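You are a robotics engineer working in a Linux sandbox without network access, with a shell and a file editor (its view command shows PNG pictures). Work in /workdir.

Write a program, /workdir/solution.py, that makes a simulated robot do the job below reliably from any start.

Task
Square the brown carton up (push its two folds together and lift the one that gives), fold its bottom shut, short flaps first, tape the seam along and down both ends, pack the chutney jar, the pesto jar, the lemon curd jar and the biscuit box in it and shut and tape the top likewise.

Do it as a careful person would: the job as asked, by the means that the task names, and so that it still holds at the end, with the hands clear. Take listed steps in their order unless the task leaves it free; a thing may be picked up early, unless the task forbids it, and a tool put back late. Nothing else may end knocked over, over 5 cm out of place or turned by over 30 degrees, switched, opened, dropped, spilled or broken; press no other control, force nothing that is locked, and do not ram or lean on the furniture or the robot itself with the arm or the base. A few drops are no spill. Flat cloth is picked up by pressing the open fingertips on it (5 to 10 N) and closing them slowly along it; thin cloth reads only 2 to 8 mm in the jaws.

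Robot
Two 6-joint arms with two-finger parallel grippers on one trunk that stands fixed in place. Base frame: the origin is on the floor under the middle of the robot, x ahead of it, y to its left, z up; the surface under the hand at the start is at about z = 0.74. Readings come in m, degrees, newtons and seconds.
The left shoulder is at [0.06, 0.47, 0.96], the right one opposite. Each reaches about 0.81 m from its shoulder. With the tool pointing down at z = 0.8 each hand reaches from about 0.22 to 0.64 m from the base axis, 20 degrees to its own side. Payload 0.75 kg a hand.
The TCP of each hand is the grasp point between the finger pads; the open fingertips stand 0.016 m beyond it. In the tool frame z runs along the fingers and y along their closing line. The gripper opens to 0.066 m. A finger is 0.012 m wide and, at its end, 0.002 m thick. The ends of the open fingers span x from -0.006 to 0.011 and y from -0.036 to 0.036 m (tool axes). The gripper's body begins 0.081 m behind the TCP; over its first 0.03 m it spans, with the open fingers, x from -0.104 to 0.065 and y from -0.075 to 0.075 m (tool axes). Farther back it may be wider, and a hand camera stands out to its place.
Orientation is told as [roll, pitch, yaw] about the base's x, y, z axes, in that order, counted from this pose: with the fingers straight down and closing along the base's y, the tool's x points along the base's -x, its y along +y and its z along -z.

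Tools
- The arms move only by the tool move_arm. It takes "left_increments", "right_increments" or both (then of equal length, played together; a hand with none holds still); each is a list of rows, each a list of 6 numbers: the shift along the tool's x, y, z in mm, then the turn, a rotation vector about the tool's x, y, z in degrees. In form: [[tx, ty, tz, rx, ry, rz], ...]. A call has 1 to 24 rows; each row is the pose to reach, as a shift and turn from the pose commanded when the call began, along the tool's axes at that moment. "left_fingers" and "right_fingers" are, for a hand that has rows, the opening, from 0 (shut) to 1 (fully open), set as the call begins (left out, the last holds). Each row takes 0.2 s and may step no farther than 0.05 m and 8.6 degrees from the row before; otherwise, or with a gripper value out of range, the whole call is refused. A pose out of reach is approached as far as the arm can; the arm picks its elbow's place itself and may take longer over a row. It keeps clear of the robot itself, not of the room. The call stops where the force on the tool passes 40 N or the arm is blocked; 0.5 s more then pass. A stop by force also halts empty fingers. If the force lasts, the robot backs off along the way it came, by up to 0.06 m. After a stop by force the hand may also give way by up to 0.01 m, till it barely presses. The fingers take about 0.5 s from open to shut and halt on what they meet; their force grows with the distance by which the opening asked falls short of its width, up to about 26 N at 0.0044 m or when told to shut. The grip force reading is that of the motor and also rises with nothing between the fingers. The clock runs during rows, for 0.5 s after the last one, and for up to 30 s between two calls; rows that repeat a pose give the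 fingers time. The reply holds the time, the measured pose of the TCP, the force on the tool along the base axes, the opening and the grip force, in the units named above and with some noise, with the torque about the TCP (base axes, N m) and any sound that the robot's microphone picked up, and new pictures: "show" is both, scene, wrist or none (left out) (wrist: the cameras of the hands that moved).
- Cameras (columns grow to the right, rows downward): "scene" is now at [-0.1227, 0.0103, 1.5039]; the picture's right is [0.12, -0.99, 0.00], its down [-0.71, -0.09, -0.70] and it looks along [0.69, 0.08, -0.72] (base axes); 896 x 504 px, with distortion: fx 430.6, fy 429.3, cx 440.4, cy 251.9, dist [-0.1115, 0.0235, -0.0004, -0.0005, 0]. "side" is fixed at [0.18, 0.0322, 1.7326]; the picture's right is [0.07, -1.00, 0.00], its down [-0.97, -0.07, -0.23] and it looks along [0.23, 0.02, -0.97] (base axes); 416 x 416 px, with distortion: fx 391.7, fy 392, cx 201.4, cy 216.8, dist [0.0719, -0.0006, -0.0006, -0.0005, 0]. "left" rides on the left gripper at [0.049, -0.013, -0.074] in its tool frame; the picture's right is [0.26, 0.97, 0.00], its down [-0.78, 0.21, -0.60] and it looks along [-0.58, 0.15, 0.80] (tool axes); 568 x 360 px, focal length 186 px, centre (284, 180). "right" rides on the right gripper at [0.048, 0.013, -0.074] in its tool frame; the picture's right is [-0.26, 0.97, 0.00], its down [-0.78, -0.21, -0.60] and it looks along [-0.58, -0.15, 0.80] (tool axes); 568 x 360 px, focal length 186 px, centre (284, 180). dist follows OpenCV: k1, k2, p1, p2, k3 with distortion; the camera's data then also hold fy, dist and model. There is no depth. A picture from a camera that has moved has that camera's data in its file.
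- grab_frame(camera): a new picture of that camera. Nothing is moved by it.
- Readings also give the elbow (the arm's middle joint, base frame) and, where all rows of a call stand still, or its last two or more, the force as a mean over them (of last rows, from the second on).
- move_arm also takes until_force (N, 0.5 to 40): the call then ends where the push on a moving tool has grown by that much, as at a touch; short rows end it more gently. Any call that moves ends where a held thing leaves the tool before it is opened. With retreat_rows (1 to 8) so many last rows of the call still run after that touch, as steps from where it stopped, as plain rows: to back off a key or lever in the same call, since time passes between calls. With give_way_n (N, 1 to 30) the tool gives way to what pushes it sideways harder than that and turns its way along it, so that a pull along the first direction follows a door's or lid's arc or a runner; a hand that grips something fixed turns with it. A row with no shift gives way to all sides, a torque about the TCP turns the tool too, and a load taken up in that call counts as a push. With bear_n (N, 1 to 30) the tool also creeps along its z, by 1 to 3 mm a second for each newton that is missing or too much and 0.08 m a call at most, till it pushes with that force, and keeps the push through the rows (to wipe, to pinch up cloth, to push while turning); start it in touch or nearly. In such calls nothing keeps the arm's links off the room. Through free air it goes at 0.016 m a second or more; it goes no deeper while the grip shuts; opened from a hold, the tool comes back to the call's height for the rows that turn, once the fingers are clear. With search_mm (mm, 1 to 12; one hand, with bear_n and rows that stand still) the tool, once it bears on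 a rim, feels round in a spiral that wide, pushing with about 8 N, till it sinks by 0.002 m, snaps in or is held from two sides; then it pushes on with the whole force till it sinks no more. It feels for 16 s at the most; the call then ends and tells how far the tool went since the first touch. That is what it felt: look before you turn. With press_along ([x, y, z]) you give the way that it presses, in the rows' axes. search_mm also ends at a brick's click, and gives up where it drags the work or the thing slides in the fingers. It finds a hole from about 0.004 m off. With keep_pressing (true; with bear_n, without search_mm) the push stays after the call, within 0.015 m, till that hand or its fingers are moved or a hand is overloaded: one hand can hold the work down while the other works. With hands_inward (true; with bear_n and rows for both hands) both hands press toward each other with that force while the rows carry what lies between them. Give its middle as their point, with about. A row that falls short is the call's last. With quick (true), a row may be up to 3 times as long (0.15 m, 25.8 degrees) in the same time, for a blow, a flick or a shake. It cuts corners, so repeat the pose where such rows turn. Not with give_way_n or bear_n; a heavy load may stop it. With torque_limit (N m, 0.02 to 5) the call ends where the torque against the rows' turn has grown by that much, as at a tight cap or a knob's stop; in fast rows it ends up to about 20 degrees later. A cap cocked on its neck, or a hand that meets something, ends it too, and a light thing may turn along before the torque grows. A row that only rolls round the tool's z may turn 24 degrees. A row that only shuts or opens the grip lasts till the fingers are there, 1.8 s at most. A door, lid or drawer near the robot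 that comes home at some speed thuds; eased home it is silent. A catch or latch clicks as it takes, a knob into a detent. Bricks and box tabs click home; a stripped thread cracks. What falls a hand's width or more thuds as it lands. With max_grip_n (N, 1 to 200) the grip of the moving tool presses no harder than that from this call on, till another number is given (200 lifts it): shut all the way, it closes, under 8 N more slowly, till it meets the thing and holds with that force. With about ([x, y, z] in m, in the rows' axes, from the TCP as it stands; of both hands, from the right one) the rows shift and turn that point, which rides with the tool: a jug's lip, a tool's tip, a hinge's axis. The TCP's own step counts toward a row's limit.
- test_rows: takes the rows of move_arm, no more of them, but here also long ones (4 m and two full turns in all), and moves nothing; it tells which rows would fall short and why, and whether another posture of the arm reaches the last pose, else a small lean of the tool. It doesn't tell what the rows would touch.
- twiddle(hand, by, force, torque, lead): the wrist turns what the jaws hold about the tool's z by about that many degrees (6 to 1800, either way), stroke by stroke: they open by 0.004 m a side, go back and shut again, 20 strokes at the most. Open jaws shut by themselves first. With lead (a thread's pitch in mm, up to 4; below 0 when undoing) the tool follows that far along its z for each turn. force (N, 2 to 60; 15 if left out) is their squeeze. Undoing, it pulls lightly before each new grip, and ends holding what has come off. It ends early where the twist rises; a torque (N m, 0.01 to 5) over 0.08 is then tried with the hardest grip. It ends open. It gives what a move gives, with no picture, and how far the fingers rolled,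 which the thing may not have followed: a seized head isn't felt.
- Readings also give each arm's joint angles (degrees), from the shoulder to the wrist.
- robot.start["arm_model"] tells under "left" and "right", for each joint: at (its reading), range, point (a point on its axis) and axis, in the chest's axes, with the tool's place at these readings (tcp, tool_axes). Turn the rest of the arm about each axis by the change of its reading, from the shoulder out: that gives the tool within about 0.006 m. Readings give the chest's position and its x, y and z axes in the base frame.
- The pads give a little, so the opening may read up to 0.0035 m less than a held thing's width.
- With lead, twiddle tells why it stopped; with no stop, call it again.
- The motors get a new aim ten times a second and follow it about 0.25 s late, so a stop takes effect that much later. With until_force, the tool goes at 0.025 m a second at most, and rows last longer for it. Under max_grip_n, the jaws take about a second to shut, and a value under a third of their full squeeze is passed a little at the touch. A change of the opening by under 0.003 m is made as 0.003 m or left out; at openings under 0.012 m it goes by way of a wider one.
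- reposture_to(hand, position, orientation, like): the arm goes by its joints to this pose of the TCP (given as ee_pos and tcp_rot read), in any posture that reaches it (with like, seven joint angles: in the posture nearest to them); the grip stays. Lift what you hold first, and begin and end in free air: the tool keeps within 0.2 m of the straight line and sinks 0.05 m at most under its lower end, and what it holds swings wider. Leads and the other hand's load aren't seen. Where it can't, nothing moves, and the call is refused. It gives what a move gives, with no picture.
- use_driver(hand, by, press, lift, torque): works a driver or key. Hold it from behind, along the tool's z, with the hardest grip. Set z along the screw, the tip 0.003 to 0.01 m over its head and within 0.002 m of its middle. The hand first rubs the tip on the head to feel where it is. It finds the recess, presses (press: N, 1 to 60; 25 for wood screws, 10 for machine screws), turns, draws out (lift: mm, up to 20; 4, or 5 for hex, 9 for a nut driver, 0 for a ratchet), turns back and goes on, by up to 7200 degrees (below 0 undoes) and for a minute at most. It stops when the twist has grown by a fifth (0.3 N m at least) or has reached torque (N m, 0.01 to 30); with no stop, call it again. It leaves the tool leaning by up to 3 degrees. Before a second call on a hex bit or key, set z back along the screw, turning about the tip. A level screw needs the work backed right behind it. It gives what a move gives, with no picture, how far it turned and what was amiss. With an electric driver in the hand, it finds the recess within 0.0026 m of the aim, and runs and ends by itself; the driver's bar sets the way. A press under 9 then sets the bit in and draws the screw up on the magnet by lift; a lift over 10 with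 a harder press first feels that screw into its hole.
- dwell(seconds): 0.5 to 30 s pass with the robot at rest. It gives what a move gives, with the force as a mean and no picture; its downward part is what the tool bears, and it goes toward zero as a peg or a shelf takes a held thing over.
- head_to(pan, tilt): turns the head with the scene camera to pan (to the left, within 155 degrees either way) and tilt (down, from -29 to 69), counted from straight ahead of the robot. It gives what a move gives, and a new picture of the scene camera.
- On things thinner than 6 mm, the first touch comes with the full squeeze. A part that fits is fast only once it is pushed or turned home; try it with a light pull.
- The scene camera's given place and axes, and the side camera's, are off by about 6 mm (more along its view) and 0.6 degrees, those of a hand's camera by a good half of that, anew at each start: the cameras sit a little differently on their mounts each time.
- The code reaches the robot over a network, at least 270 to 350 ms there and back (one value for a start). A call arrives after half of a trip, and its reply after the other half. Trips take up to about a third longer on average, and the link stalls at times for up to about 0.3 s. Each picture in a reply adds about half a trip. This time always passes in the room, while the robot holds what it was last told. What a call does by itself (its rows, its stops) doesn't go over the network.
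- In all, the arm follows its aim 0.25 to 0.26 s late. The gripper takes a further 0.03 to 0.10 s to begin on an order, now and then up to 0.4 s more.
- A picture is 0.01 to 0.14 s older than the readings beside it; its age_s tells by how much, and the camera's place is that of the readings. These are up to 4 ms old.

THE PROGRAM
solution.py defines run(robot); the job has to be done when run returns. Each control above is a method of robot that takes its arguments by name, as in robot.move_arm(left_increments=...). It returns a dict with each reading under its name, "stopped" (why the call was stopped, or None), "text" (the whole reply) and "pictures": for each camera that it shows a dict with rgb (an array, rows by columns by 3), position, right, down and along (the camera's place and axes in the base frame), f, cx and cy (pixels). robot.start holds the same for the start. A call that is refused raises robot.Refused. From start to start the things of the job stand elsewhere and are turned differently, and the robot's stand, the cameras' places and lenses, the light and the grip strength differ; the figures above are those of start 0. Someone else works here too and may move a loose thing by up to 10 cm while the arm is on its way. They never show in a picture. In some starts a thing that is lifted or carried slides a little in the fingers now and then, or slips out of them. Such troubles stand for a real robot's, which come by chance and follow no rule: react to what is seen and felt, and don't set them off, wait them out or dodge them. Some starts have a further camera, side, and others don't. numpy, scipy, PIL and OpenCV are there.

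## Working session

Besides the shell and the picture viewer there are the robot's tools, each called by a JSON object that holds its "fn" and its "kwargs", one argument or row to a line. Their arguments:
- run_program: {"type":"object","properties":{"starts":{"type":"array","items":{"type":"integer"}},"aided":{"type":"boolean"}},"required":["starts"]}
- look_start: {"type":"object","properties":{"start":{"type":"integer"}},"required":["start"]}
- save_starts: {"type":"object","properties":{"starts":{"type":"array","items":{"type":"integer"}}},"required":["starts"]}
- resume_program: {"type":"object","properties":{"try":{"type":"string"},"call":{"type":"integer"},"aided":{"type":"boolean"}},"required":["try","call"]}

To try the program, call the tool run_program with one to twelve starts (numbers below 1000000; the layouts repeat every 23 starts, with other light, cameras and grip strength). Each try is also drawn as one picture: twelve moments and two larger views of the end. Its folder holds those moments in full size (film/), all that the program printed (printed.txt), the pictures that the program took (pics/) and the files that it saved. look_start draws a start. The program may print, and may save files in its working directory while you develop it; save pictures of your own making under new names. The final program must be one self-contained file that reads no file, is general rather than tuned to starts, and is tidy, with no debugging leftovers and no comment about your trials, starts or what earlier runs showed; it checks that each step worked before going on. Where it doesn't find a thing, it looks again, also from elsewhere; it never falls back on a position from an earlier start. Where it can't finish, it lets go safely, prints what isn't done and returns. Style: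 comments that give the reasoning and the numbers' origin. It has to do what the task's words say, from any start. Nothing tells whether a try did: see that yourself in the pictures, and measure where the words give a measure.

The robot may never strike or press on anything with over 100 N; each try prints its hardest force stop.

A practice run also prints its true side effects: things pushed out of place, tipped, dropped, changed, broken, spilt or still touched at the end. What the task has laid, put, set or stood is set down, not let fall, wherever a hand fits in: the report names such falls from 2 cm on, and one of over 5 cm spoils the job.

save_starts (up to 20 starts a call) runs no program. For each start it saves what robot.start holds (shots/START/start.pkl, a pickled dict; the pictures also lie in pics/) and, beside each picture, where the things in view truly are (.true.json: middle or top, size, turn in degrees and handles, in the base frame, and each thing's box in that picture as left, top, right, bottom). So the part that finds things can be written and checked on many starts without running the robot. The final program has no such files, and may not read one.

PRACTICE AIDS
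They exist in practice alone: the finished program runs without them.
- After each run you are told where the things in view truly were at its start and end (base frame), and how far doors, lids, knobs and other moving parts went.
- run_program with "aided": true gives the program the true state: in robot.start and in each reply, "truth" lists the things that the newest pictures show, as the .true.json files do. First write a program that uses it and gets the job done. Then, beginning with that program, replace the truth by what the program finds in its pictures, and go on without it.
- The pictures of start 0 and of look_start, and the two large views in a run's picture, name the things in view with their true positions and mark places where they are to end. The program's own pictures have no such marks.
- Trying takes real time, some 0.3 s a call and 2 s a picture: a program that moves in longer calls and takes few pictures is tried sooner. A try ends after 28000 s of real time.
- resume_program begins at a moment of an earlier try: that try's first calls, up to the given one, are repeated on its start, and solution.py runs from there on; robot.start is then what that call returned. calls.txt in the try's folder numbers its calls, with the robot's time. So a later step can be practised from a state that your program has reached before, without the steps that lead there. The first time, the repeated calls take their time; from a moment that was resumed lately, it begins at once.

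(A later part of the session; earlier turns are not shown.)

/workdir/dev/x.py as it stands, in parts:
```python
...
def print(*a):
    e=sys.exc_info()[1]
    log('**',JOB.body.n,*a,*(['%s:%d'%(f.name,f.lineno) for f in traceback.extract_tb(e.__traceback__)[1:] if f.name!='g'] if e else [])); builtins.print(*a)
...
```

```bash
cd /workdir; cat src/b_vision.py
```

```text
# ----------------------------------------------------------------------------
# The carton: a parallelogram of four walls with a flap at either end of each.
# ----------------------------------------------------------------------------
TABLE = 0.74
LENGTH, WIDTH, HEIGHT, FLAP, BOARD = 0.2, 0.15, 0.101, 0.074, 0.0035
NEAR, FAR, RIGHT, LEFT = range(4)  # the sides of the standing carton, as the robot sees them
SLOT = 0.003  # a flap is this much shorter than its wall at either end


class Carton:
    """`axes` are the long walls' direction, the one across them and the tube's axis.

    `corner` is the angle between the walls, 90 being square.  `upper` and `lower` hold the flaps'
    angles, by side: 0 in line with the wall, 90 shut.
    """

    def __init__(self, centre, axes, corner=90.0, upper=0.0, lower=0.0):
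        self.centre, self.axes, self.corner = centre, axes, corner
        self.upper, self.lower = np.ones(4) * upper, np.ones(4) * lower
        self.along, self.side, self.up = axes.T

    def changed(self, by):
        """by: as changes() gives it.  A change of the corner leaves the left wall where it is."""
        axes, corner = spin(by[3:6]) @ self.axes, self.corner + by[6]
        centre = self.centre + by[:3] + axes @ (heading(corner) - heading(self.corner)) * WIDTH / 2
        return Carton(centre, axes, corner, self.upper + by[7:11], self.lower + by[11:])

    def but(self, **parts):
        return Carton(**{name: getattr(self, name) for name in ("centre", "axes", "corner", "upper", "lower")} | parts)

    def carried(self, start, end):
        """The carton after the hand that holds it has gone from the pose `start` to the pose `end`."""
        change = end[1] @ start[1].T
        return self.but(centre=end[0] + change @ (self.centre - start[0]), axes=change @ self.axes)

    @property
    def mouth(self):
        """The middle between the upper short flaps' creases."""
        return self.centre + self.up * (HEIGHT / 2 - BOARD)

    @property
    def lid(self):
        """The middle of the shut upper flaps' outer face."""
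        return self.centre + self.up * (HEIGHT + BOARD) / 2

    def wall(self, side):
        """Middle of the board, outward direction and half the length of a wall."""
        short = self.axes @ heading(self.corner)
        offset, outward, half = ((self.along * LENGTH / 2, np.cross(short, self.up), WIDTH / 2) if side < RIGHT
                                 else (short * WIDTH / 2, self.side, LENGTH / 2))
        sign = -1 if side % 2 else 1
        return self.centre + (offset + outward * BOARD / 2) * sign, outward * sign, half

    def crease(self, side, end=1):
        """Middle of a flap's crease and the direction out of the box.  Short flaps fold one board lower."""
        middle, outward, _ = self.wall(side)
        return middle + self.up * end * (HEIGHT / 2 - BOARD * (side < RIGHT)), outward

    def boards(self):
        """Middles, axes (length, height, thickness) and half sizes of the twelve boards."""
        middles, axes, halves = [], [], []
        for side in range(4):
            middle, outward, half = self.wall(side)
            length = np.cross(self.up, outward)
            middles.append(middle)
            axes.append([length, self.up, outward])
            halves.append([half, HEIGHT / 2 - BOARD * (side < RIGHT), BOARD / 2])
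            for end, angle in ((1, self.upper[side]), (-1, self.lower[side])):
                s, c = np.sin(np.radians(angle)), np.cos(np.radians(angle))
                flap = self.up * end * c - outward * s
                middles.append(middle + self.up * end * halves[side * 3][1] + flap * (FLAP / 2 + 0.001))
                axes.append([length, flap, outward * c + self.up * end * s])
                halves.append([half - SLOT, FLAP / 2, BOARD / 2])
        return np.array(middles), np.array(axes), np.array(halves)


def lying(origin, across, corner=2.0):
    """The carton on its left wall, whose middle is over `origin`; at 2 degrees it is flat, as it comes."""
    axes = np.column_stack([across, Z, np.cross(across, Z)])
    return Carton(flat(origin) + Z * (TABLE + BOARD) + axes @ heading(corner) * WIDTH / 2, axes, corner)


def standing(place, along, shut=False):
    """The square carton on the edges of its lower flaps, or on its shut bottom."""
    height = TABLE + HEIGHT / 2 + (BOARD / 2 if shut else FLAP + 0.001)
    return Carton(flat(place) + Z * height, np.column_stack([along, np.cross(Z, along), Z]), lower=90.0 * shut)


def changes(shift=0.0, height=0.0, tilt=0.0, yaw=0.0, corner=0.0, upper=0.0, lower=0.0):
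    """A carton's 15 freedoms (m and degrees), as a change or as how far each is in doubt."""
    return np.r_[np.ones(2) * shift, height, tilt, tilt, yaw, corner, np.ones(4) * upper, np.ones(4) * lower]


def board_points(boards, which, local):
    middles, axes, halves = boards
    return middles[which] + np.einsum("nij,ni->nj", axes[which], local * halves[which])


def first_hit(boards, eye, rays):
    """In lengths of each ray, where it first meets a board; infinite if nowhere."""
    middles, axes, halves = boards
    start = np.einsum("bij,bj->bi", axes, eye - middles)
    slope = np.einsum("bij,nj->nbi", axes, rays) + 1e-12
    ends = (-halves - start) / slope, (halves - start) / slope
    enter, leave = np.minimum(*ends).max(2), np.maximum(*ends).min(2)
    return np.where((enter < leave) & (enter > 0), enter, np.inf).min(1)


# ----------------------------------------------------------------------------
# Pictures.
# ----------------------------------------------------------------------------
class View:
    """One picture, with its camera's pose: `axes` has the picture's right, down and along as columns."""

    def __init__(self, picture, camera, arm=None):
        self.camera, self.arm, self.joints = camera, arm, arm and arm.told_joints
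        rgb = cv2.GaussianBlur(np.asarray(picture["rgb"], np.float32), (0, 0), 0.7)
        # Table and walls are nearly white: scaled to a grey of 180, they take out cast and exposure.
        pale = rgb[(rgb[..., 2] > 100) & (rgb[..., 0] < 1.45 * rgb[..., 2])]
        self.rgb = rgb * 180 / (np.median(pale, 0) if len(pale) > 3000 else np.float32((185, 172, 152)))
        self.focus = vec(picture["f"], picture.get("fy", picture["f"]))
        self.middle = vec(picture["cx"], picture["cy"]) - 0.5
        self.lens = vec(*picture.get("dist", [0] * 5))
        axes = np.column_stack([picture["right"], picture["down"], picture["along"]])
        self.told = self.pose = vec(*picture["position"]), Rotation.from_matrix(axes).as_matrix()

    def corrected(self, errors):
        """The camera's pose, given the shift and turn of its mount and then its arm's joint offsets."""
        eye, axes = self.arm.corrected(self.told, self.joints, errors[6:]) if self.arm else self.told
        return eye + axes @ errors[:3], axes @ spin(errors[3:6])

    def project(self, points, pose=None):
        eye, axes = pose or self.pose
        local = (np.atleast_2d(points) - eye) @ axes
        x, y = np.clip(local[:, :2] / np.maximum(local[:, 2:], 1e-3), -2, 2).T
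        k1, k2, p1, p2, k3 = self.lens
        r = x * x + y * y
        radial = 1 + r * (k1 + r * (k2 + r * k3))
        return np.column_stack([x * radial + 2 * p1 * x * y + p2 * (r + 2 * x * x),
                                y * radial + 2 * p2 * x * y + p1 * (r + 2 * y * y)]) * self.focus + self.middle

    def rays(self, pixels):
        plain = (np.reshape(pixels, (-1, 1, 2)) - self.middle) / self.focus
        plain = cv2.undistortPoints(plain, np.eye(3), self.lens).reshape(-1, 2)
        return np.column_stack([plain, np.ones(len(plain))]) @ self.pose[1].T

    def at_height(self, pixels, z):
        eye, rays = self.pose[0], self.rays(pixels)
        return eye + rays * (z - eye[2]) / rays[:, 2:]

    def sample(self, image, pixels):
        """Values of `image` at an array of pixels; not a number outside the picture."""
        maps = np.asarray(pixels, np.float32)
        return cv2.remap(image, maps[..., 0], maps[..., 1], cv2.INTER_LINEAR, borderValue=(np.nan,) * 3)

    def strip(self, start, along, across, length):
        """Logarithms of the colours on a flat strip 140 mm wide, at 1 mm a pixel."""
        rows, columns = np.mgrid[0:round(length * 1000), -70:71][..., None] / 1000
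        points = start + rows * along + columns * across
        return np.log(np.nan_to_num(self.sample(self.rgb, self.project(points.reshape(-1, 3)).reshape(len(rows), -1, 2))) + 6)

    def outline(self, boards):
        """Points of the boards' edges that lie against the background, and the outward way in the picture."""
        middles, axes, halves = boards
        which, local, tangent, outward = [], [], [], []
        for board in range(len(middles)):
            for run, across in ((0, 1), (1, 0)):
                count = int(halves[board, run] / 0.003)
                for sign in (1, -1):
                    points = np.zeros((count, 3))
                    points[:, run], points[:, across] = (np.arange(count) + 0.5) / count * 2 - 1, sign
                    which += [board] * count
                    local.append(points)
                    tangent += [axes[board, run]] * count
                    outward += [axes[board, across] * sign] * count
        which, local, tangent, outward = np.array(which), np.vstack(local), np.array(tangent), np.array(outward)
        eye = self.pose[0]
        away = np.cross(tangent, board_points(boards, which, local) - eye)
        away *= (np.sign((away * outward).sum(1)) / np.linalg.norm(away, axis=1))[:, None]
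        local[:, 2] = np.sign((away * axes[which, 2]).sum(1))  # of a board's two faces, the one that shows outermost
        points = board_points(boards, which, local)
        pixels = self.project(points)
        run = self.project(points + tangent * 0.001) - pixels
        normals = run[:, ::-1] * (1, -1) / (np.linalg.norm(run, axis=1, keepdims=True) + 1e-9)
        normals *= np.sign(((self.project(points + away * 0.001) - pixels) * normals).sum(1))[:, None]
        depth = (points - eye) @ self.pose[1][:, 2]
        keep = (depth > 0.03) & (pixels > 3).all(1) & (pixels < np.array(self.rgb.shape[1::-1]) - 4).all(1)
        for beyond in (0.5, 2.5, 5):
            rays = points + away * (depth * beyond / self.focus[0])[:, None] - eye
            keep[keep] = np.isinf(first_hit(boards, eye, rays[keep]))
        return which[keep], local[keep], pixels[keep], normals[keep]

    def edges(self, pixels, normals, reach):
        """How far along its normal each point is from a step from brown to paler, how clear that is, and
        whether something black is at the point.

        The step is sought in the blue channel, in which card and table differ most.  It needs brown on
        its inner side, which leaves out the black robot.
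        """
        if not len(pixels):
            return np.zeros(0), np.zeros(0), np.zeros(0, bool)
        steps = np.arange(-reach - 6, reach + 7)
        lines = pixels[:, None] + normals[:, None] * steps[:, None]
        aside = normals[:, None, ::-1] * (1, -1)
        red, _, blue = np.moveaxis(sum(self.sample(self.rgb, lines + aside * k) for k in (-1, 0, 1)) / 3, 2, 0)
        tint = np.log((red + 6) / (blue + 6))

        def shifted(values, by):
            return values[:, 6 + by:values.shape[1] - 6 + by]

        rise = shifted(blue, 1) - shifted(blue, -1)
        brown = np.fmax.reduce([shifted(tint, k) for k in (-2, -3, -4, -6)])
        paler = np.clip((brown - shifted(tint, 3) - 0.12) / 0.15, 0, 1) * (brown > 0.25)
        clear = np.nan_to_num(np.clip(rise / (shifted(blue, 2) + 10) / 0.25, 0, 1) * paler)
        rise = np.nan_to_num(rise)
        peak = (rise >= np.roll(rise, 1, 1)) & (rise > np.roll(rise, -1, 1))
        peak[:, [0, -1]] = False
        best = np.argmax(clear * peak * np.exp(-(steps[6:-6] / reach) ** 2), 1)
        rows = np.arange(len(best))
        before, here, after = (rise[rows, np.clip(best + k, 0, 2 * reach)] for k in (-1, 0, 1))
        fine = np.clip((before - after) / (2 * (before - 2 * here + after) - 1e-6), -0.5, 0.5)
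        black = (red < 75) & (tint < 0.25)
        return best - reach + fine, (clear * peak)[rows, best], black[:, reach + 2:reach + 11].any(1)

    def brown(self):
        """1 where the picture has the colour of card, -1 where not, 0 where the black robot may hide it."""
        red, green, blue = np.moveaxis(np.log(self.rgb + 6), 2, 0)
        tint = red - blue
        card = (tint > 0.27) & (tint < 0.9) & (red - green > 0.28 * tint) & (red - green < 0.6 * tint)
        return np.where(card, 1, np.where(self.rgb.max(2) < 75, 0, -1)).astype(np.float32)

    def silhouette(self, boards):
        mask = np.zeros(self.rgb.shape[:2], np.uint8)
        corners = np.array(list(itertools.product((-1, 1), repeat=3)))
        for board in range(len(boards[0])):
            pixels = self.project(board_points(boards, np.full(8, board), corners))
            cv2.fillConvexPoly(mask, cv2.convexHull(np.round(pixels).astype(np.int32)), 1)
        return mask

    def search(self, carton, span, swing):
        """The carton, moved by up to `span` pixels and `swing` degrees, where it covers the most brown."""
        brown, found = np.pad(self.brown(), span, constant_values=-1), []
        for yaw in np.arange(-swing, swing + 1, 5):
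            guess = carton.changed(changes(yaw=yaw))
            for reach in (span, 8):  # the second round takes out what perspective has changed
                mask = self.silhouette(guess.boards())
                x, y, w, h = cv2.boundingRect(mask)
                window = brown[y + span - reach:y + span + reach + h, x + span - reach:x + span + reach + w]
                cover = cv2.matchTemplate(window, mask[y:y + h, x:x + w].astype(np.float32), cv2.TM_CCORR)
                _, score, _, best = cv2.minMaxLoc(cover)
                there = self.at_height(self.project(guess.centre) + best - reach, guess.centre[2])[0]
                guess = guess.changed(changes(shift=(there - guess.centre)[:2]))
            found.append((score, guess))
        return max(found, key=lambda entry: entry[0])[1]


class Eyes:
    """The cameras, with what is known of their errors."""

    # Doubt in a mount (m, degrees; twice as much along the view) and in the joints' readings, as the robot's
    # description gives it, and what calibration leaves over in a single picture.
    SCENE_DOUBT = vec(0.006, 0.006, 0.01, 0.6, 0.6, 0.6, 0, 0, 0, 0, 0, 0)
    HAND_DOUBT = vec(0.003, 0.003, 0.006, 0.35, 0.35, 0.35, 1.0, 0.5, 0.5, 2.5, 1.5, 2.5)
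    SLACK = np.repeat((0.001, 0.2, 0), (3, 3, 6))

    def __init__(self, body):
        self.body = body
        self.errors = {camera: np.zeros(12) for camera in ("scene", "left", "right")}

    def look(self, camera="scene"):
        picture = self.body.call("grab_frame", camera=camera)["pictures"][camera]
        view = View(picture, camera, getattr(self.body, camera, None))
        view.pose = view.corrected(self.errors[camera])
        return view

    def fit(self, carton, doubt, views, reaches=(14, 10, 7, 5, 4, 3), learn=False):
        """Bring the carton's outline onto the edges in the pictures; with `learn`, the cameras' errors too.

        Returns the carton and, for each picture, the share of its unhidden outline that lies on an edge.
        """
        cameras = list(self.errors)
        scale = np.concatenate([doubt, self.SCENE_DOUBT * learn, *[self.HAND_DOUBT * learn] * 2,
                                *(self.SLACK * (1 if view.arm else 0.3) for view in views)])
        state = np.zeros(len(scale))  # in units of the doubt, so that its own weight is 1
        for reach in reaches:
            now = state * scale
            boards = carton.changed(now[:15]).boards()
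            nudged = {i: carton.changed(now[:15] + np.eye(15)[i] * doubt * 0.01).boards() for i in np.flatnonzero(doubt)}
            slopes, misses, weights, shares = [], [], [], []
            for index, view in enumerate(views):
                own, slack = 15 + 12 * cameras.index(view.camera), 51 + 12 * index
                errors = self.errors[view.camera] + now[own:own + 12] + now[slack:slack + 12]
                view.pose = view.corrected(errors)
                which, local, pixels, normals = view.outline(boards)
                points = board_points(boards, which, local)
                slope = np.zeros((len(points), len(scale)))
                for i, other in nudged.items():
                    slope[:, i] = ((view.project(board_points(other, which, local)) - pixels) * normals).sum(1) * 100
                for first, i in itertools.product((own, slack), range(12)):
                    if scale[first + i]:
                        pose = view.corrected(errors + np.eye(12)[i] * scale[first + i] * 0.01)
                        slope[:, first + i] = ((view.project(points, pose) - pixels) * normals).sum(1) * 100
                miss, clear, hidden = view.edges(pixels, normals, reach)
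                slopes.append(slope), misses.append(miss), weights.append(clear)
                shares.append(((clear > 0.3) & (abs(miss) < 1.5)).sum() / ((clear > 0.3) | ~hidden).sum().clip(30))
            slope, miss, clear = map(np.concatenate, (slopes, misses, weights))
            step = np.zeros(len(scale))
            for noise in reach / vec(1, 2, 4, 6):  # edges that disagree with the rest count less and less
                weighted = slope.T * clear / (noise ** 2 + (miss - slope @ step) ** 2) / 4
                step = np.linalg.solve(weighted @ slope + np.eye(len(scale)), weighted @ miss - state)
            state += step
        for index, camera in enumerate(cameras):
            self.errors[camera] = self.errors[camera] + (state * scale)[15 + 12 * index:27 + 12 * index]
        return carton.changed((state * scale)[:15]), np.array(shares)
```

```bash
cd /workdir; cat L TR; N=40 W=170 ./L 103_start25 . | head -40; W=170 ./TR 103_start25 88 150
```

```text
#!/bin/bash
# L [run-prefix] [grep pattern]
r=${1:-$(ls /workdir/runs | sort | tail -1 | cut -c1-3)}
for d in /workdir/runs/$r*/; do echo "---- $(basename $d)"; grep -E -- "${2:-.}" $d/log.txt | tail -${N:-200} | cut -c1-${W:-190}; done; date +%H:%M
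#!/bin/bash
# TR run from to : trace lines joined with their truth
awk -v a=$2 -v b=$3 '/^[0-9]/{on=($1>=a&&$1<=b); if(on) printf "\n%s",$0; next} on{sub(/^ +/," "); printf "%s",$0} END{print ""}' /workdir/runs/$1/trace.txt | sed -E "s/ q5 [-0-9]+//g; s/ g(0\.[0-9]|6[56]\.[0-9])//g; ${SED:-}" | cut -c1-${W:-230}
---- 103_start25
#784 pop_open:1177 sh(94) T (351 -164 746) yaw -97 tilt 90 c2 u(0 -0 0 0) | d(15 -15 -1) r(-0 -0 -0) c-0 u(0 0 1 -0)
STOPPED 794 stopped in row 1 (right hand): the force on the tool passed its limit at 48 N (the readings are from after the pop_open:1183
** 796 While squaring the carton up: the carton does not pop open. square_up:1351 open_tube:1221
== let_go'' call 796 t 1310
== square_up''' call 802 t 1322
#803 open_tube:1208 sh(98) T (351 -164 746) yaw -97 tilt 90 c2 u(0 -0 0 0) | d(15 -15 -1) r(-0 -0 -0) c-1 u(0 1 2 -0)
#805 drag_flat:1138 sh(91) T (351 -164 746) yaw -97 tilt 90 c2 u(0 -0 0 0) | d(15 -15 -1) r(0 -0 -0) c0 u(0 0 -0 -0)
#809 drag_flat:1144 sh(89) T (351 -164 746) yaw -97 tilt 90 c2 u(0 -0 0 0) | d(14 -15 -0) r(0 -0 -0) c0 u(0 0 -0 -0)
#823 drag_flat:1138 sh(92) T (344 -163 746) yaw -102 tilt 90 c2 u(0 -0 0 0) | d(22 -24 -1) r(-0 -0 -0) c0 u(0 0 -0 -0)
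#827 pop_open:1177 sh(93) T (344 -163 746) yaw -102 tilt 90 c2 u(0 -0 0 0) | d(22 -24 -1) r(-0 -0 -0) c-0 u(-0 1 1 -0)
#846 open_tube:1208 sh(97) x2 T (348 -164 746) yaw -99 tilt 90 c2 u(0 -0 0 0) | d(27 26 -1) r(-0 -0 -0) c-0 u(-1 1 1 -1)
#848 drag_flat:1138 sh(94) T (348 -164 746) yaw -99 tilt 90 c2 u(0 -0 0 0) | d(26 26 -1) r(-0 -0 -0) c0 u(0 0 -0 -0)
#852 drag_flat:1144 sh(92) T (348 -164 746) yaw -99 tilt 90 c2 u(0 -0 0 0) | d(26 25 -1) r(-0 -0 -1) c0 u(0 0 -0 -0)
#866 drag_flat:1138 sh(94) T (345 -163 746) yaw -102 tilt 90 c2 u(0 -0 0 0) | d(26 -21 -1) r(-0 -0 -0) c0 u(0 0 -0 -0)
#870 pop_open:1177 sh(95) T (345 -163 746) yaw -102 tilt 90 c2 u(0 -0 0 0) | d(26 -21 -1) r(-0 -0 -0) c-0 u(-0 1 1 -0)
#890 open_tube:1208 sh(97) x2 T (347 -164 746) yaw -100 tilt 90 c2 u(0 -0 0 0) | d(34 32 -1) r(-0 -0 -0) c0 u(-1 1 2 -0)
#892 drag_flat:1138 sh(97) T (347 -164 746) yaw -100 tilt 90 c2 u(0 -0 0 0) | d(34 32 -1) r(-0 -0 -0) c0 u(0 0 -0 -0)
#896 drag_flat:1144 sh(95) T (347 -164 746) yaw -100 tilt 90 c2 u(0 -0 0 0) | d(33 32 -1) r(-0 -0 -1) c0 u(0 0 -0 -0)
#910 drag_flat:1138 sh(94) T (346 -164 746) yaw -101 tilt 90 c2 u(0 -0 0 0) | d(28 -15 -1) r(-0 -0 -0) c0 u(0 0 -0 -0)
#914 pop_open:1177 sh(95) T (346 -164 746) yaw -101 tilt 90 c2 u(0 -0 0 0) | d(28 -15 -1) r(-0 -0 -0) c-0 u(-0 1 1 -0)
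STOPPED 922 stopped in row 1 (right hand): the force on the tool passed its limit at 63 N (the readings are from after the pop_open:1183
#925 open_tube:1208 sh(96) T (346 -164 746) yaw -101 tilt 90 c2 u(0 -0 0 0) | d(28 -15 -1) r(-0 -0 -0) c-0 u(-0 1 2 -0)
#928 drag_flat:1138 sh(95) T (346 -164 746) yaw -101 tilt 90 c2 u(0 -0 0 0) | d(28 -15 -1) r(-0 -0 -0) c0 u(0 0 -0 -0)
#932 pop_open:1177 sh(93) T (346 -164 746) yaw -101 tilt 90 c2 u(0 -0 0 0) | d(28 -15 -1) r(-0 -0 -0) c-0 u(-0 1 1 -0)
#953 open_tube:1208 sh(96) x2 T (344 -163 746) yaw -102 tilt 90 c2 u(0 -0 0 0) | d(34 26 -1) r(-0 -0 -0) c0 u(-0 1 2 -0)
#955 drag_flat:1138 sh(93) T (344 -163 746) yaw -102 tilt 90 c2 u(0 -0 0 0) | d(34 26 -1) r(-0 -0 0) c0 u(0 0 -0 -0)
#959 drag_flat:1144 sh(91) T (344 -163 746) yaw -102 tilt 90 c2 u(0 -0 0 0) | d(33 25 -1) r(-0 -0 -0) c0 u(0 0 -0 -0)
#972 drag_flat:1138 sh(94) T (347 -164 746) yaw -100 tilt 90 c2 u(0 -0 0 0) | d(24 -14 -1) r(-0 -0 -0) c0 u(0 0 -0 -0)
#976 pop_open:1177 sh(91) T (347 -164 746) yaw -100 tilt 90 c2 u(0 -0 0 0) | d(24 -14 -1) r(-0 -0 -0) c-0 u(-0 0 1 -0)
#1003 open_tube:1208 sh(96) T (348 -164 746) yaw -99 tilt 90 c2 u(0 -0 0 0) | d(26 11 -1) r(-0 -0 -0) c0 u(-0 1 2 -0)
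#1005 drag_flat:1138 sh(94) T (348 -164 746) yaw -99 tilt 90 c2 u(0 -0 0 0) | d(25 11 -1) r(-0 -0 -0) c0 u(0 0 -0 -0)
#1009 drag_flat:1144 sh(91) T (348 -164 746) yaw -99 tilt 90 c2 u(0 -0 0 0) | d(25 11 -1) r(-0 -0 -1) c0 u(0 0 -0 -0)
#1022 drag_flat:1138 sh(91) T (350 -164 746) yaw -98 tilt 90 c2 u(0 -0 0 0) | d(18 -13 -1) r(-0 -0 -0) c0 u(0 0 -0 -0)
#1026 pop_open:1177 sh(92) T (350 -164 746) yaw -98 tilt 90 c2 u(0 -0 0 0) | d(18 -14 -1) r(-0 -0 -0) c-0 u(-0 0 1 -0)
STOPPED 1034 stopped in row 1 (right hand): the force on the tool passed its limit at 48 N (the readings are from after the pop_open:1183
** 1036 While squaring the carton up: the carton does not pop open. square_up:1351 open_tube:1221
== let_go''' call 1036 t 1699
** 1041 NOT DONE squaring the carton up
== end call 1041 t 1711

90 open_tube:1211 r(299 -271 1066) lag(-0 1 -1) F(-2 -1 -3)
92 drag_flat:1142 l(343 -42 849) lag(3 3 1) F(-4 8 0) r(398 -279 850) lag(1 0 -0) F(1 1 3)
93 drag_flat:1143 l(342 -39 774) lag(4 0 1) F(-0 -0 2) r(399 -278 775) lag(-0 -0 0) F(1 1 3)
94 drag_flat:1143 l(347 -37 773) lag(-1 -2 2) F(-5 8 1) r(399 -278 774) lag(-0 0 1) F(3 1 1)
96 drag_flat:1145 l(348 -38 766) lag(-2 -1 -0) F(-0 -1 3) r(399 -279 765) lag(0 1 1) F(1 1 2)
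97 drag_flat:1146 l(348 -37 761) lag(-2 -2 2) F(-1 3 3) r(399 -279 762) lag(0 1 1) F(0 1 3)
98 drag_flat:1146 l(348 -37 759) lag(-2 -2 1) F(-0 1 3) r(398 -279 760) lag(0 1 0) F(1 1 2)
99 drag_flat:1146 l(348 -37 755) lag(-2 -2 2) F(-2 2 4) r(398 -280 756) lag(1 1 1) F(-1 -0 4)
100 drag_flat:1146 l(348 -37 754) lag(-2 -2 -0) F(-1 1 4) r(398 -280 754) lag(1 1 0) F(-3 -2 8)
101 drag_flat:1146 l(348 -38 754) lag(-2 -1 -3) F(-4 4 8) r(398 -279 754) lag(1 1 -3) F(-3 -3 15)
102 drag_flat:1148 l(396 -54 755) lag(-6 -2 -4) F(-6 12 4) r(352 -296 753) lag(-5 -1 -2) F(6 3 0)
103 drag_flat:1150 l(391 -55 755) lag(-7 -3 -4) F(9 -12 -2) r(347 -297 754) lag(-4 -1 -2) F(6 2 1)
104 drag_flat:1150 l(385 -61 759) lag(-2 2 -8) F(-4 8 0) r(346 -297 753) lag(-3 -2 -2) F(3 2 -1)
105 drag_flat:1151 l(385 -62 772) lag(-0 0 -3) F(2 -3 -5) r(348 -295 763) lag(-2 -2 0) F(1 1 -5)
106 drag_flat:1153 l(385 -61 871) lag(-1 -0 -2) F(2 -3 -5) r(346 -296 863) lag(0 -1 0) F(0 0 -5)
107 drag_flat:1154 l(300 270 1065) lag(-2 -0 1) F(5 -4 2) r(297 -269 1066) lag(2 -1 0) F(0 0 -4)
109 drag_flat:1142 l(392 -65 850) lag(1 0 0) F(-7 12 0) r(340 -303 850) lag(-0 -1 -0) F(1 1 3)
110 drag_flat:1143 l(391 -64 773) lag(3 -1 2) F(-1 -1 2) r(341 -304 777) lag(-1 -0 -2) F(2 1 3)
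111 drag_flat:1143 l(394 -66 776) lag(-0 1 -1) F(-8 11 1) r(341 -305 774) lag(-1 1 1) F(1 0 3)
113 drag_flat:1145 l(394 -66 766) lag(-0 1 -0) F(-2 4 2) r(340 -305 765) lag(0 1 1) F(2 0 3)
114 drag_flat:1146 l(394 -66 764) lag(-1 1 -1) F(1 -1 3) r(340 -305 761) lag(0 1 2) F(0 -1 3)
115 drag_flat:1146 l(394 -65 759) lag(0 -0 1) F(-2 3 2) r(340 -305 759) lag(-0 0 1) F(1 1 3)
116 drag_flat:1146 l(394 -65 757) lag(0 0 0) F(-1 0 3) r(340 -305 755) lag(0 0 2) F(1 1 3)
117 drag_flat:1146 l(394 -65 755) lag(-0 0 -1) F(-2 3 4) r(340 -305 753) lag(-0 1 1) F(0 -1 7)
118 drag_flat:1146 l(394 -65 755) lag(-0 0 -4) F(-3 6 10) r(340 -305 753) lag(-0 0 -2) F(-3 -3 16)
119 drag_flat:1148 l(391 -59 757) lag(-2 3 -6) F(9 -14 -1) r(348 -299 752) lag(-1 2 -1) F(-7 -8 11)
120 drag_flat:1150 l(390 -56 757) lag(-2 3 -6) F(8 -13 -2) r(349 -297 752) lag(-3 2 -1) F(-6 -7 13)
121 drag_flat:1150 l(390 -56 757) lag(-3 2 -6) F(9 -13 -2) r(349 -297 752) lag(-5 2 -1) F(3 -2 9)
122 drag_flat:1151 l(393 -57 771) lag(-3 1 -4) F(1 -1 -3) r(349 -296 760) lag(-0 -1 2) F(-1 -1 -5)
123 drag_flat:1153 l(393 -54 870) lag(-3 -1 -3) F(2 -1 -4) r(349 -296 862) lag(-0 -1 -0) F(-0 -0 -4)
124 drag_flat:1154 l(299 271 1065) lag(-0 -1 0) F(4 -4 3) r(298 -270 1065) lag(1 0 0) F(1 0 -4)
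126 pop_open:1175 l(404 8 863) lag(-1 1 -1) F(-7 8 0) r(335 -375 864) lag(-1 1 0) F(1 -0 3)
127 pop_open:1176 l(401 10 770) lag(2 -1 1) F(1 0 3) r(335 -376 775) lag(-1 2 -1) F(-4 -1 2)
128 pop_open:1176 l(403 7 772) lag(-0 2 -1) F(-6 7 2) r(336 -373 774) lag(-2 -0 0) F(-4 1 2)
130 pop_open:1179 l(403 6 753) lag(0 3 -2) F(-3 3 2) r(337 -373 754) lag(-3 -1 -0) F(-3 -0 3)
131 pop_open:1179 l(402 10 749) lag(0 -1 2) F(5 -6 -2) r(333 -373 753) lag(1 -1 1) F(2 -1 2)
132 pop_open:1180 l(402 12 744) lag(0 -3 5) F(-5 6 2) r(331 -372 750) lag(3 -1 1) F(-1 -1 2)
133 pop_open:1180 l(402 12 742) lag(1 -3 3) F(-4 6 5) r(331 -372 747) lag(3 -1 1) F(-5 1 10)
134 pop_open:1180 l(402 12 742) lag(1 -3 0) F(-4 7 8) r(331 -372 747) lag(3 -1 -2) F(-14 -3 22)
135 pop_open:1180 l(402 11 742) lag(1 -2 -3) F(-11 13 13)
136 pop_open:1181 l(402 12 742) lag(0 -2 -4) F(-12 14 15) r(331 -372 747) lag(3 -1 -0) F(-7 -2 9)
137 pop_open:1183 r(334 -370 747) lag(1 4 -0) F(-5 -6 6)
138 pop_open:1183 r(337 -360 747) lag(-1 0 -0) F(-2 0 -1)
139 pop_open:1183 r(341 -353 748) lag(-4 1 -1) F(-4 -0 2)
140 pop_open:1183 r(343 -346 748) lag(-4 1 -1) F(-2 -0 2)
141 pop_open:1183 r(345 -341 748) lag(-4 2 -1) F(-3 -2 4)
142 pop_open:1183 r(347 -336 747) lag(-5 5 -0) F(-4 -5 4)
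143 pop_open:1183 r(349 -332 747) lag(-6 7 -0) F(-4 -7 5)
144 pop_open:1183 r(351 -327 747) lag(-7 9 -0) F(-5 -9 9)
145 pop_open:1183 r(353 -321 747) lag(-7 10 0) F(-5 -10 10)
146 pop_open:1183 r(356 -319 747) lag(-9 14 -0) F(-5 -13 12)
147 open_tube:1217 l(411 41 889) lag(-3 -2 -0) F(2 -2 -4) r(345 -319 846) lag(-1 -0 1) F(-1 1 -5)
148 open_tube:1220 l(298 270 1065) lag(1 0 1) F(4 -4 2)
150 open_tube:1211 r(299 -269 1065) lag(-0 -1 0) F(0 0 -4)
```

```bash
cd /workdir; W=120 ./TR 103_start25 150 330 | grep -E "pop_open:(118[1-9]|119|12)" | sed 's/pop_open:11//' | head -90
```

```text
180 81 l(398 11 743) lag(2 -2 -4) F(-5 9 16) r(332 -372 747) lag(0 -1 1) F(-0 -1 -4)
181 83 r(334 -365 748) lag(-1 -1 0) F(1 -1 -4)
182 83 r(334 -358 748) lag(-0 -1 0) F(-2 -0 -3)
183 83 r(337 -352 748) lag(-2 -0 -0) F(-1 -0 -3)
184 83 r(339 -345 748) lag(-2 -0 -0) F(-2 -1 -1)
185 83 r(341 -340 748) lag(-3 2 -0) F(-3 -2 -2)
186 83 r(344 -336 748) lag(-4 5 0) F(-3 -4 1)
187 83 r(347 -332 748) lag(-6 7 -0) F(-5 -6 4)
188 83 r(348 -327 748) lag(-6 9 0) F(-4 -8 4)
189 83 r(350 -322 747) lag(-6 11 1) F(-6 -10 6)
190 83 r(353 -318 747) lag(-8 13 1) F(-6 -12 7)
224 81 l(396 16 743) lag(-0 1 -5) F(3 -3 1) r(342 -368 747) lag(0 0 -2) F(-10 -3 18)
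225 83 r(343 -367 747) lag(0 7 -2) F(-12 -13 22)
226 83 r(346 -364 747) lag(-1 11 -2) F(-5 -5 10)
259 81 l(399 8 751) lag(-3 2 -4) F(-4 3 4) r(334 -372 748) lag(1 -2 2) F(1 -1 -5)
260 83 r(337 -366 748) lag(-1 -1 1) F(5 -2 -6)
261 83 r(338 -359 748) lag(-1 -1 1) F(3 -1 -4)
262 83 r(338 -352 748) lag(1 -1 1) F(-0 -0 -4)
263 83 r(339 -346 748) lag(0 -0 1) F(-2 -0 -2)
264 83 r(341 -338 749) lag(-0 -1 0) F(-3 -2 -2)
265 83 r(342 -331 749) lag(-0 -1 0) F(-2 -1 0)
266 83 r(344 -325 749) lag(-1 -0 0) F(-3 -2 0)
267 83 r(348 -321 749) lag(-3 3 0) F(-4 -4 3)
268 83 r(350 -317 748) lag(-5 6 1) F(-4 -7 4)
269 83 r(353 -313 748) lag(-7 9 1) F(-5 -8 7)
304 81 l(393 15 742) lag(2 -3 -4) F(-4 6 8) r(338 -372 747) lag(2 -0 -0) F(-6 -2 5)
305 83 r(342 -369 747) lag(-1 4 -1) F(-2 -2 -0)
306 83 r(342 -358 747) lag(-0 -1 -1) F(-1 -0 -1)
307 83 r(343 -351 747) lag(-0 0 -1) F(-2 -1 -0)
308 83 r(346 -344 748) lag(-2 -0 -1) F(-2 -1 1)
309 83 r(348 -339 748) lag(-3 1 -1) F(-3 -1 2)
310 83 r(350 -335 748) lag(-4 4 -1) F(-4 -3 3)
311 83 r(352 -331 748) lag(-5 7 -1) F(-4 -6 4)
312 83 r(354 -327 747) lag(-6 10 -1) F(-5 -7 5)
313 83 r(358 -322 747) lag(-9 12 -1) F(-5 -10 10)
314 83 r(360 -317 747) lag(-10 14 -0) F(-6 -11 11)
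```

```bash
cd /workdir; cat > /tmp/p.py <<'E'
import glob,re,sys
for d in sorted(glob.glob('runs/10[123]_*')):
    rows=[l for l in open(d+'/trace.txt') if 'pop_open' in l]
    att=[];last=-9;cur=None
    for l in rows:
        n=int(l.split()[0]); ln=int(l.split()[1].split(':')[1])
        if n-last>3: cur=[]; att.append(cur)
        last=n; cur.append((ln,l))
    o=[]
    for a in att:
        lns=[x[0] for x in a]; base=lns[0]
        import collections
        c=collections.OrderedDict()
        for x in lns: c[x-base]=c.get(x-base,0)+1
        o.append(' '.join('%d:%d'%kv for kv in c.items() if kv[0]>=7))
    print(d,len(att),' | '.join(o)[:330])
E
python3 /tmp/p.py
```

```text
runs/101_start0 1 8:7 15:7 21:1 23:7 24:1
runs/101_start10 1 8:7 15:7 21:1 23:7 24:1
runs/101_start11 1 8:8 15:7 21:1 23:7 24:1
runs/101_start16 1 8:9 15:7 21:1 23:7 24:1
runs/101_start22 2  | 8:10 15:7 21:1 23:7 24:1
runs/101_start5 1 8:7 15:7 21:1 23:7 24:1
runs/102_start0 1 8:7 15:7 21:1 23:7 24:1
runs/102_start10 2 8:9 15:7 17:1 | 8:7 15:7 21:1 23:7 24:1
runs/102_start22 1 8:9 15:7 21:1 23:7 24:1
runs/102_start3 1 8:8 15:7 21:1 23:7 24:1
runs/102_start5 1 8:7 15:7 21:1 23:7 24:1
runs/102_start7 1 8:8 15:7 21:1 23:7 24:1
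runs/103_start10 1 8:7 15:7 21:1 23:7 24:1
runs/103_start24 1 8:8 15:7 21:1 23:7 24:1
runs/103_start25 24 8:10 | 8:10 | 8:2 | 8:10 | 8:10 | 8:2 | 8:10 | 8:10 | 8:2 | 8:10 | 8:10 | 8:1 | 8:10 | 8:10 | 8:3 | 8:10 | 8:10 | 8:3 | 8:10 | 8:10 | 8:2 | 8:10 | 8:10 15:7 17:1 | 8:2
runs/103_start27 13 8:10 | 8:10 | 8:3 | 8:10 | 8:10 | 8:2 | 8:10 | 8:10 | 8:2 | 8:10 | 8:10 | 8:10 | 8:10 15:7 21:1 23:7 24:1
runs/103_start29 1 8:8 15:7 21:1 23:7 24:1
runs/103_start3 1 8:8 15:7 21:1 23:7 24:1
runs/103_start31 1 8:10 15:7 21:1 23:7 24:1
runs/103_start5 1 8:7 15:7 21:1 23:7 24:1
```

```bash
cd /workdir; for r in 102_start10; do grep pop_open runs/$r/trace.txt | sed -E 's/ q5 [-0-9]+//g; s/ g0\.[0-9]//g; s/pop_open://' | awk '{n=$2; } {print}' | grep -v ' 11[0-9][0-9] l.*xx' | sed -n '6,26p;34,58p' | cut -c1-110; done; grep pop_open runs/103_start25/trace.txt | awk '$1>985 && $1<1002' | sed -E 's/ q5 [-0-9]+//g; s/ g0\.[0-9]//g; s/pop_open://' | tail -10
```

```text
115 1148 l(330 -36 752) lag(-1 3 -3) F(-4 6 2) r(517 -372 751) lag(-1 -0 -0) F(-7 -1 4)
116 1148 r(516 -372 747) lag(-0 -0 1) F(-9 -0 4)
117 1148 r(516 -372 744) lag(0 -0 1) F(-10 0 4)
118 1148 r(516 -371 742) lag(0 -1 -0) F(-11 -0 5)
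119 1148 r(517 -372 742) lag(-1 -1 -3) F(-14 -1 10)
120 1149 l(330 -36 751) lag(-2 3 -3) F(-3 7 3) r(518 -372 743) lag(-1 -1 -0) F(1 0 -4)
121 1151 r(514 -368 743) lag(-1 2 -0) F(9 -1 -5)
122 1151 r(511 -363 742) lag(-1 2 -0) F(13 -2 -4)
123 1151 r(508 -359 742) lag(-2 5 -0) F(12 -2 -3)
124 1151 r(503 -347 743) lag(-1 -1 -0) F(12 -1 -4)
125 1151 r(499 -342 743) lag(0 -0 -0) F(11 -0 -4)
126 1151 r(497 -336 743) lag(-0 0 -1) F(10 -2 -3)
127 1151 r(495 -334 743) lag(-2 5 -1) F(12 -2 -3)
128 1151 r(493 -334 743) lag(-4 11 -1) F(12 -5 -3)
129 1151 r(492 -334 743) lag(-6 16 -1) F(12 -6 -3)
130 1158 r(493 -333 744) lag(-0 -1 -1) F(-6 -4 5)
131 1158 r(489 -333 750) lag(3 -0 3) F(12 -8 -5)
132 1158 r(486 -331 761) lag(5 -1 2) F(11 -14 -4)
133 1158 r(485 -330 771) lag(5 -0 3) F(14 -17 -3)
134 1158 r(485 -328 789) lag(3 3 3) F(15 -9 -4)
135 1158 r(483 -324 815) lag(-2 10 2) F(13 -7 -2)
169 1148 l(322 -33 748) lag(0 -0 0) F(-1 2 3) r(519 -365 749) lag(3 -0 2) F(-4 -1 3)
170 1148 l(321 -32 745) lag(1 -0 1) F(-0 1 3) r(520 -365 746) lag(2 -1 2) F(-11 0 4)
171 1148 l(321 -33 743) lag(1 -0 -1) F(-2 4 7) r(522 -365 744) lag(-0 -0 1) F(-10 -0 3)
172 1148 l(321 -33 743) lag(1 -0 -3) F(-2 6 9) r(523 -365 742) lag(-1 -0 -0) F(-11 0 5)
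173 1148 r(523 -365 742) lag(-1 -0 -3) F(-12 -2 9)
174 1149 l(321 -33 743) lag(0 0 -4) F(-6 10 14) r(523 -364 744) lag(-1 -1 -1) F(13 -1 -6)
175 1151 r(519 -362 742) lag(-0 2 1) F(13 -2 -5)
176 1151 r(515 -355 742) lag(-0 1 1) F(13 -1 -5)
177 1151 r(511 -348 742) lag(1 0 1) F(11 -1 -4)
178 1151 r(507 -341 742) lag(0 0 1) F(13 0 -5)
179 1151 r(505 -336 742) lag(-1 0 1) F(12 -0 -4)
180 1151 r(504 -338 743) lag(-3 9 0) F(12 -3 -4)
181 1151 r(503 -339 743) lag(-6 15 0) F(14 -6 -4)
182 1158 r(503 -338 743) lag(-1 -1 -0) F(-4 -4 5)
183 1158 r(500 -338 751) lag(2 0 2) F(14 -7 -5)
184 1158 r(499 -336 761) lag(2 -0 2) F(15 -12 -3)
185 1158 r(498 -334 771) lag(2 -1 2) F(18 -15 -3)
186 1158 r(495 -331 790) lag(2 0 1) F(14 -9 -3)
187 1158 r(491 -321 815) lag(0 1 2) F(14 -5 -3)
188 1158 r(481 -305 842) lag(1 1 1) F(12 -3 1)
189 1164 l(317 -31 743) lag(2 -3 5) F(4 -8 -7)
190 1166 l(321 -39 744) lag(3 -4 4) F(-6 12 0) r(483 -305 846) lag(2 -4 1) F(1 -3 -4)
191 1166 l(339 -64 744) lag(1 -4 4) F(-7 15 4) r(464 -341 852) lag(1 -3 1) F(11 -2 0)
192 1166 l(352 -82 746) lag(-2 -3 2) F(-0 4 4) r(435 -346 871) lag(1 -3 1) F(9 -2 1)
193 1166 l(358 -91 747) lag(-2 -3 1) F(1 1 2) r(424 -304 889) lag(2 -7 0) F(1 -1 -3)
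991 1183 r(358 -322 748) lag(-9 16 -1) F(-6 -15 10)
992 1183 r(362 -319 748) lag(-11 19 -1) F(-8 -17 11)
993 1190 r(363 -319 748) lag(-1 1 -0) F(-6 -6 4)
994 1190 r(361 -318 756) lag(0 0 2) F(2 -10 -6)
995 1190 r(361 -315 767) lag(1 -1 2) F(2 -15 -6)
996 1190 r(360 -311 777) lag(3 -3 2) F(1 -15 -5)
997 1190 r(360 -309 795) lag(3 0 1) F(-3 -10 -5)
998 1190 r(370 -306 821) lag(-4 9 2) F(-3 -14 -2)
999 1190 r(379 -299 846) lag(-10 21 2) F(-4 -18 0)
1000 1192 r(359 -331 748) lag(0 1 0) F(-2 -2 6)
```

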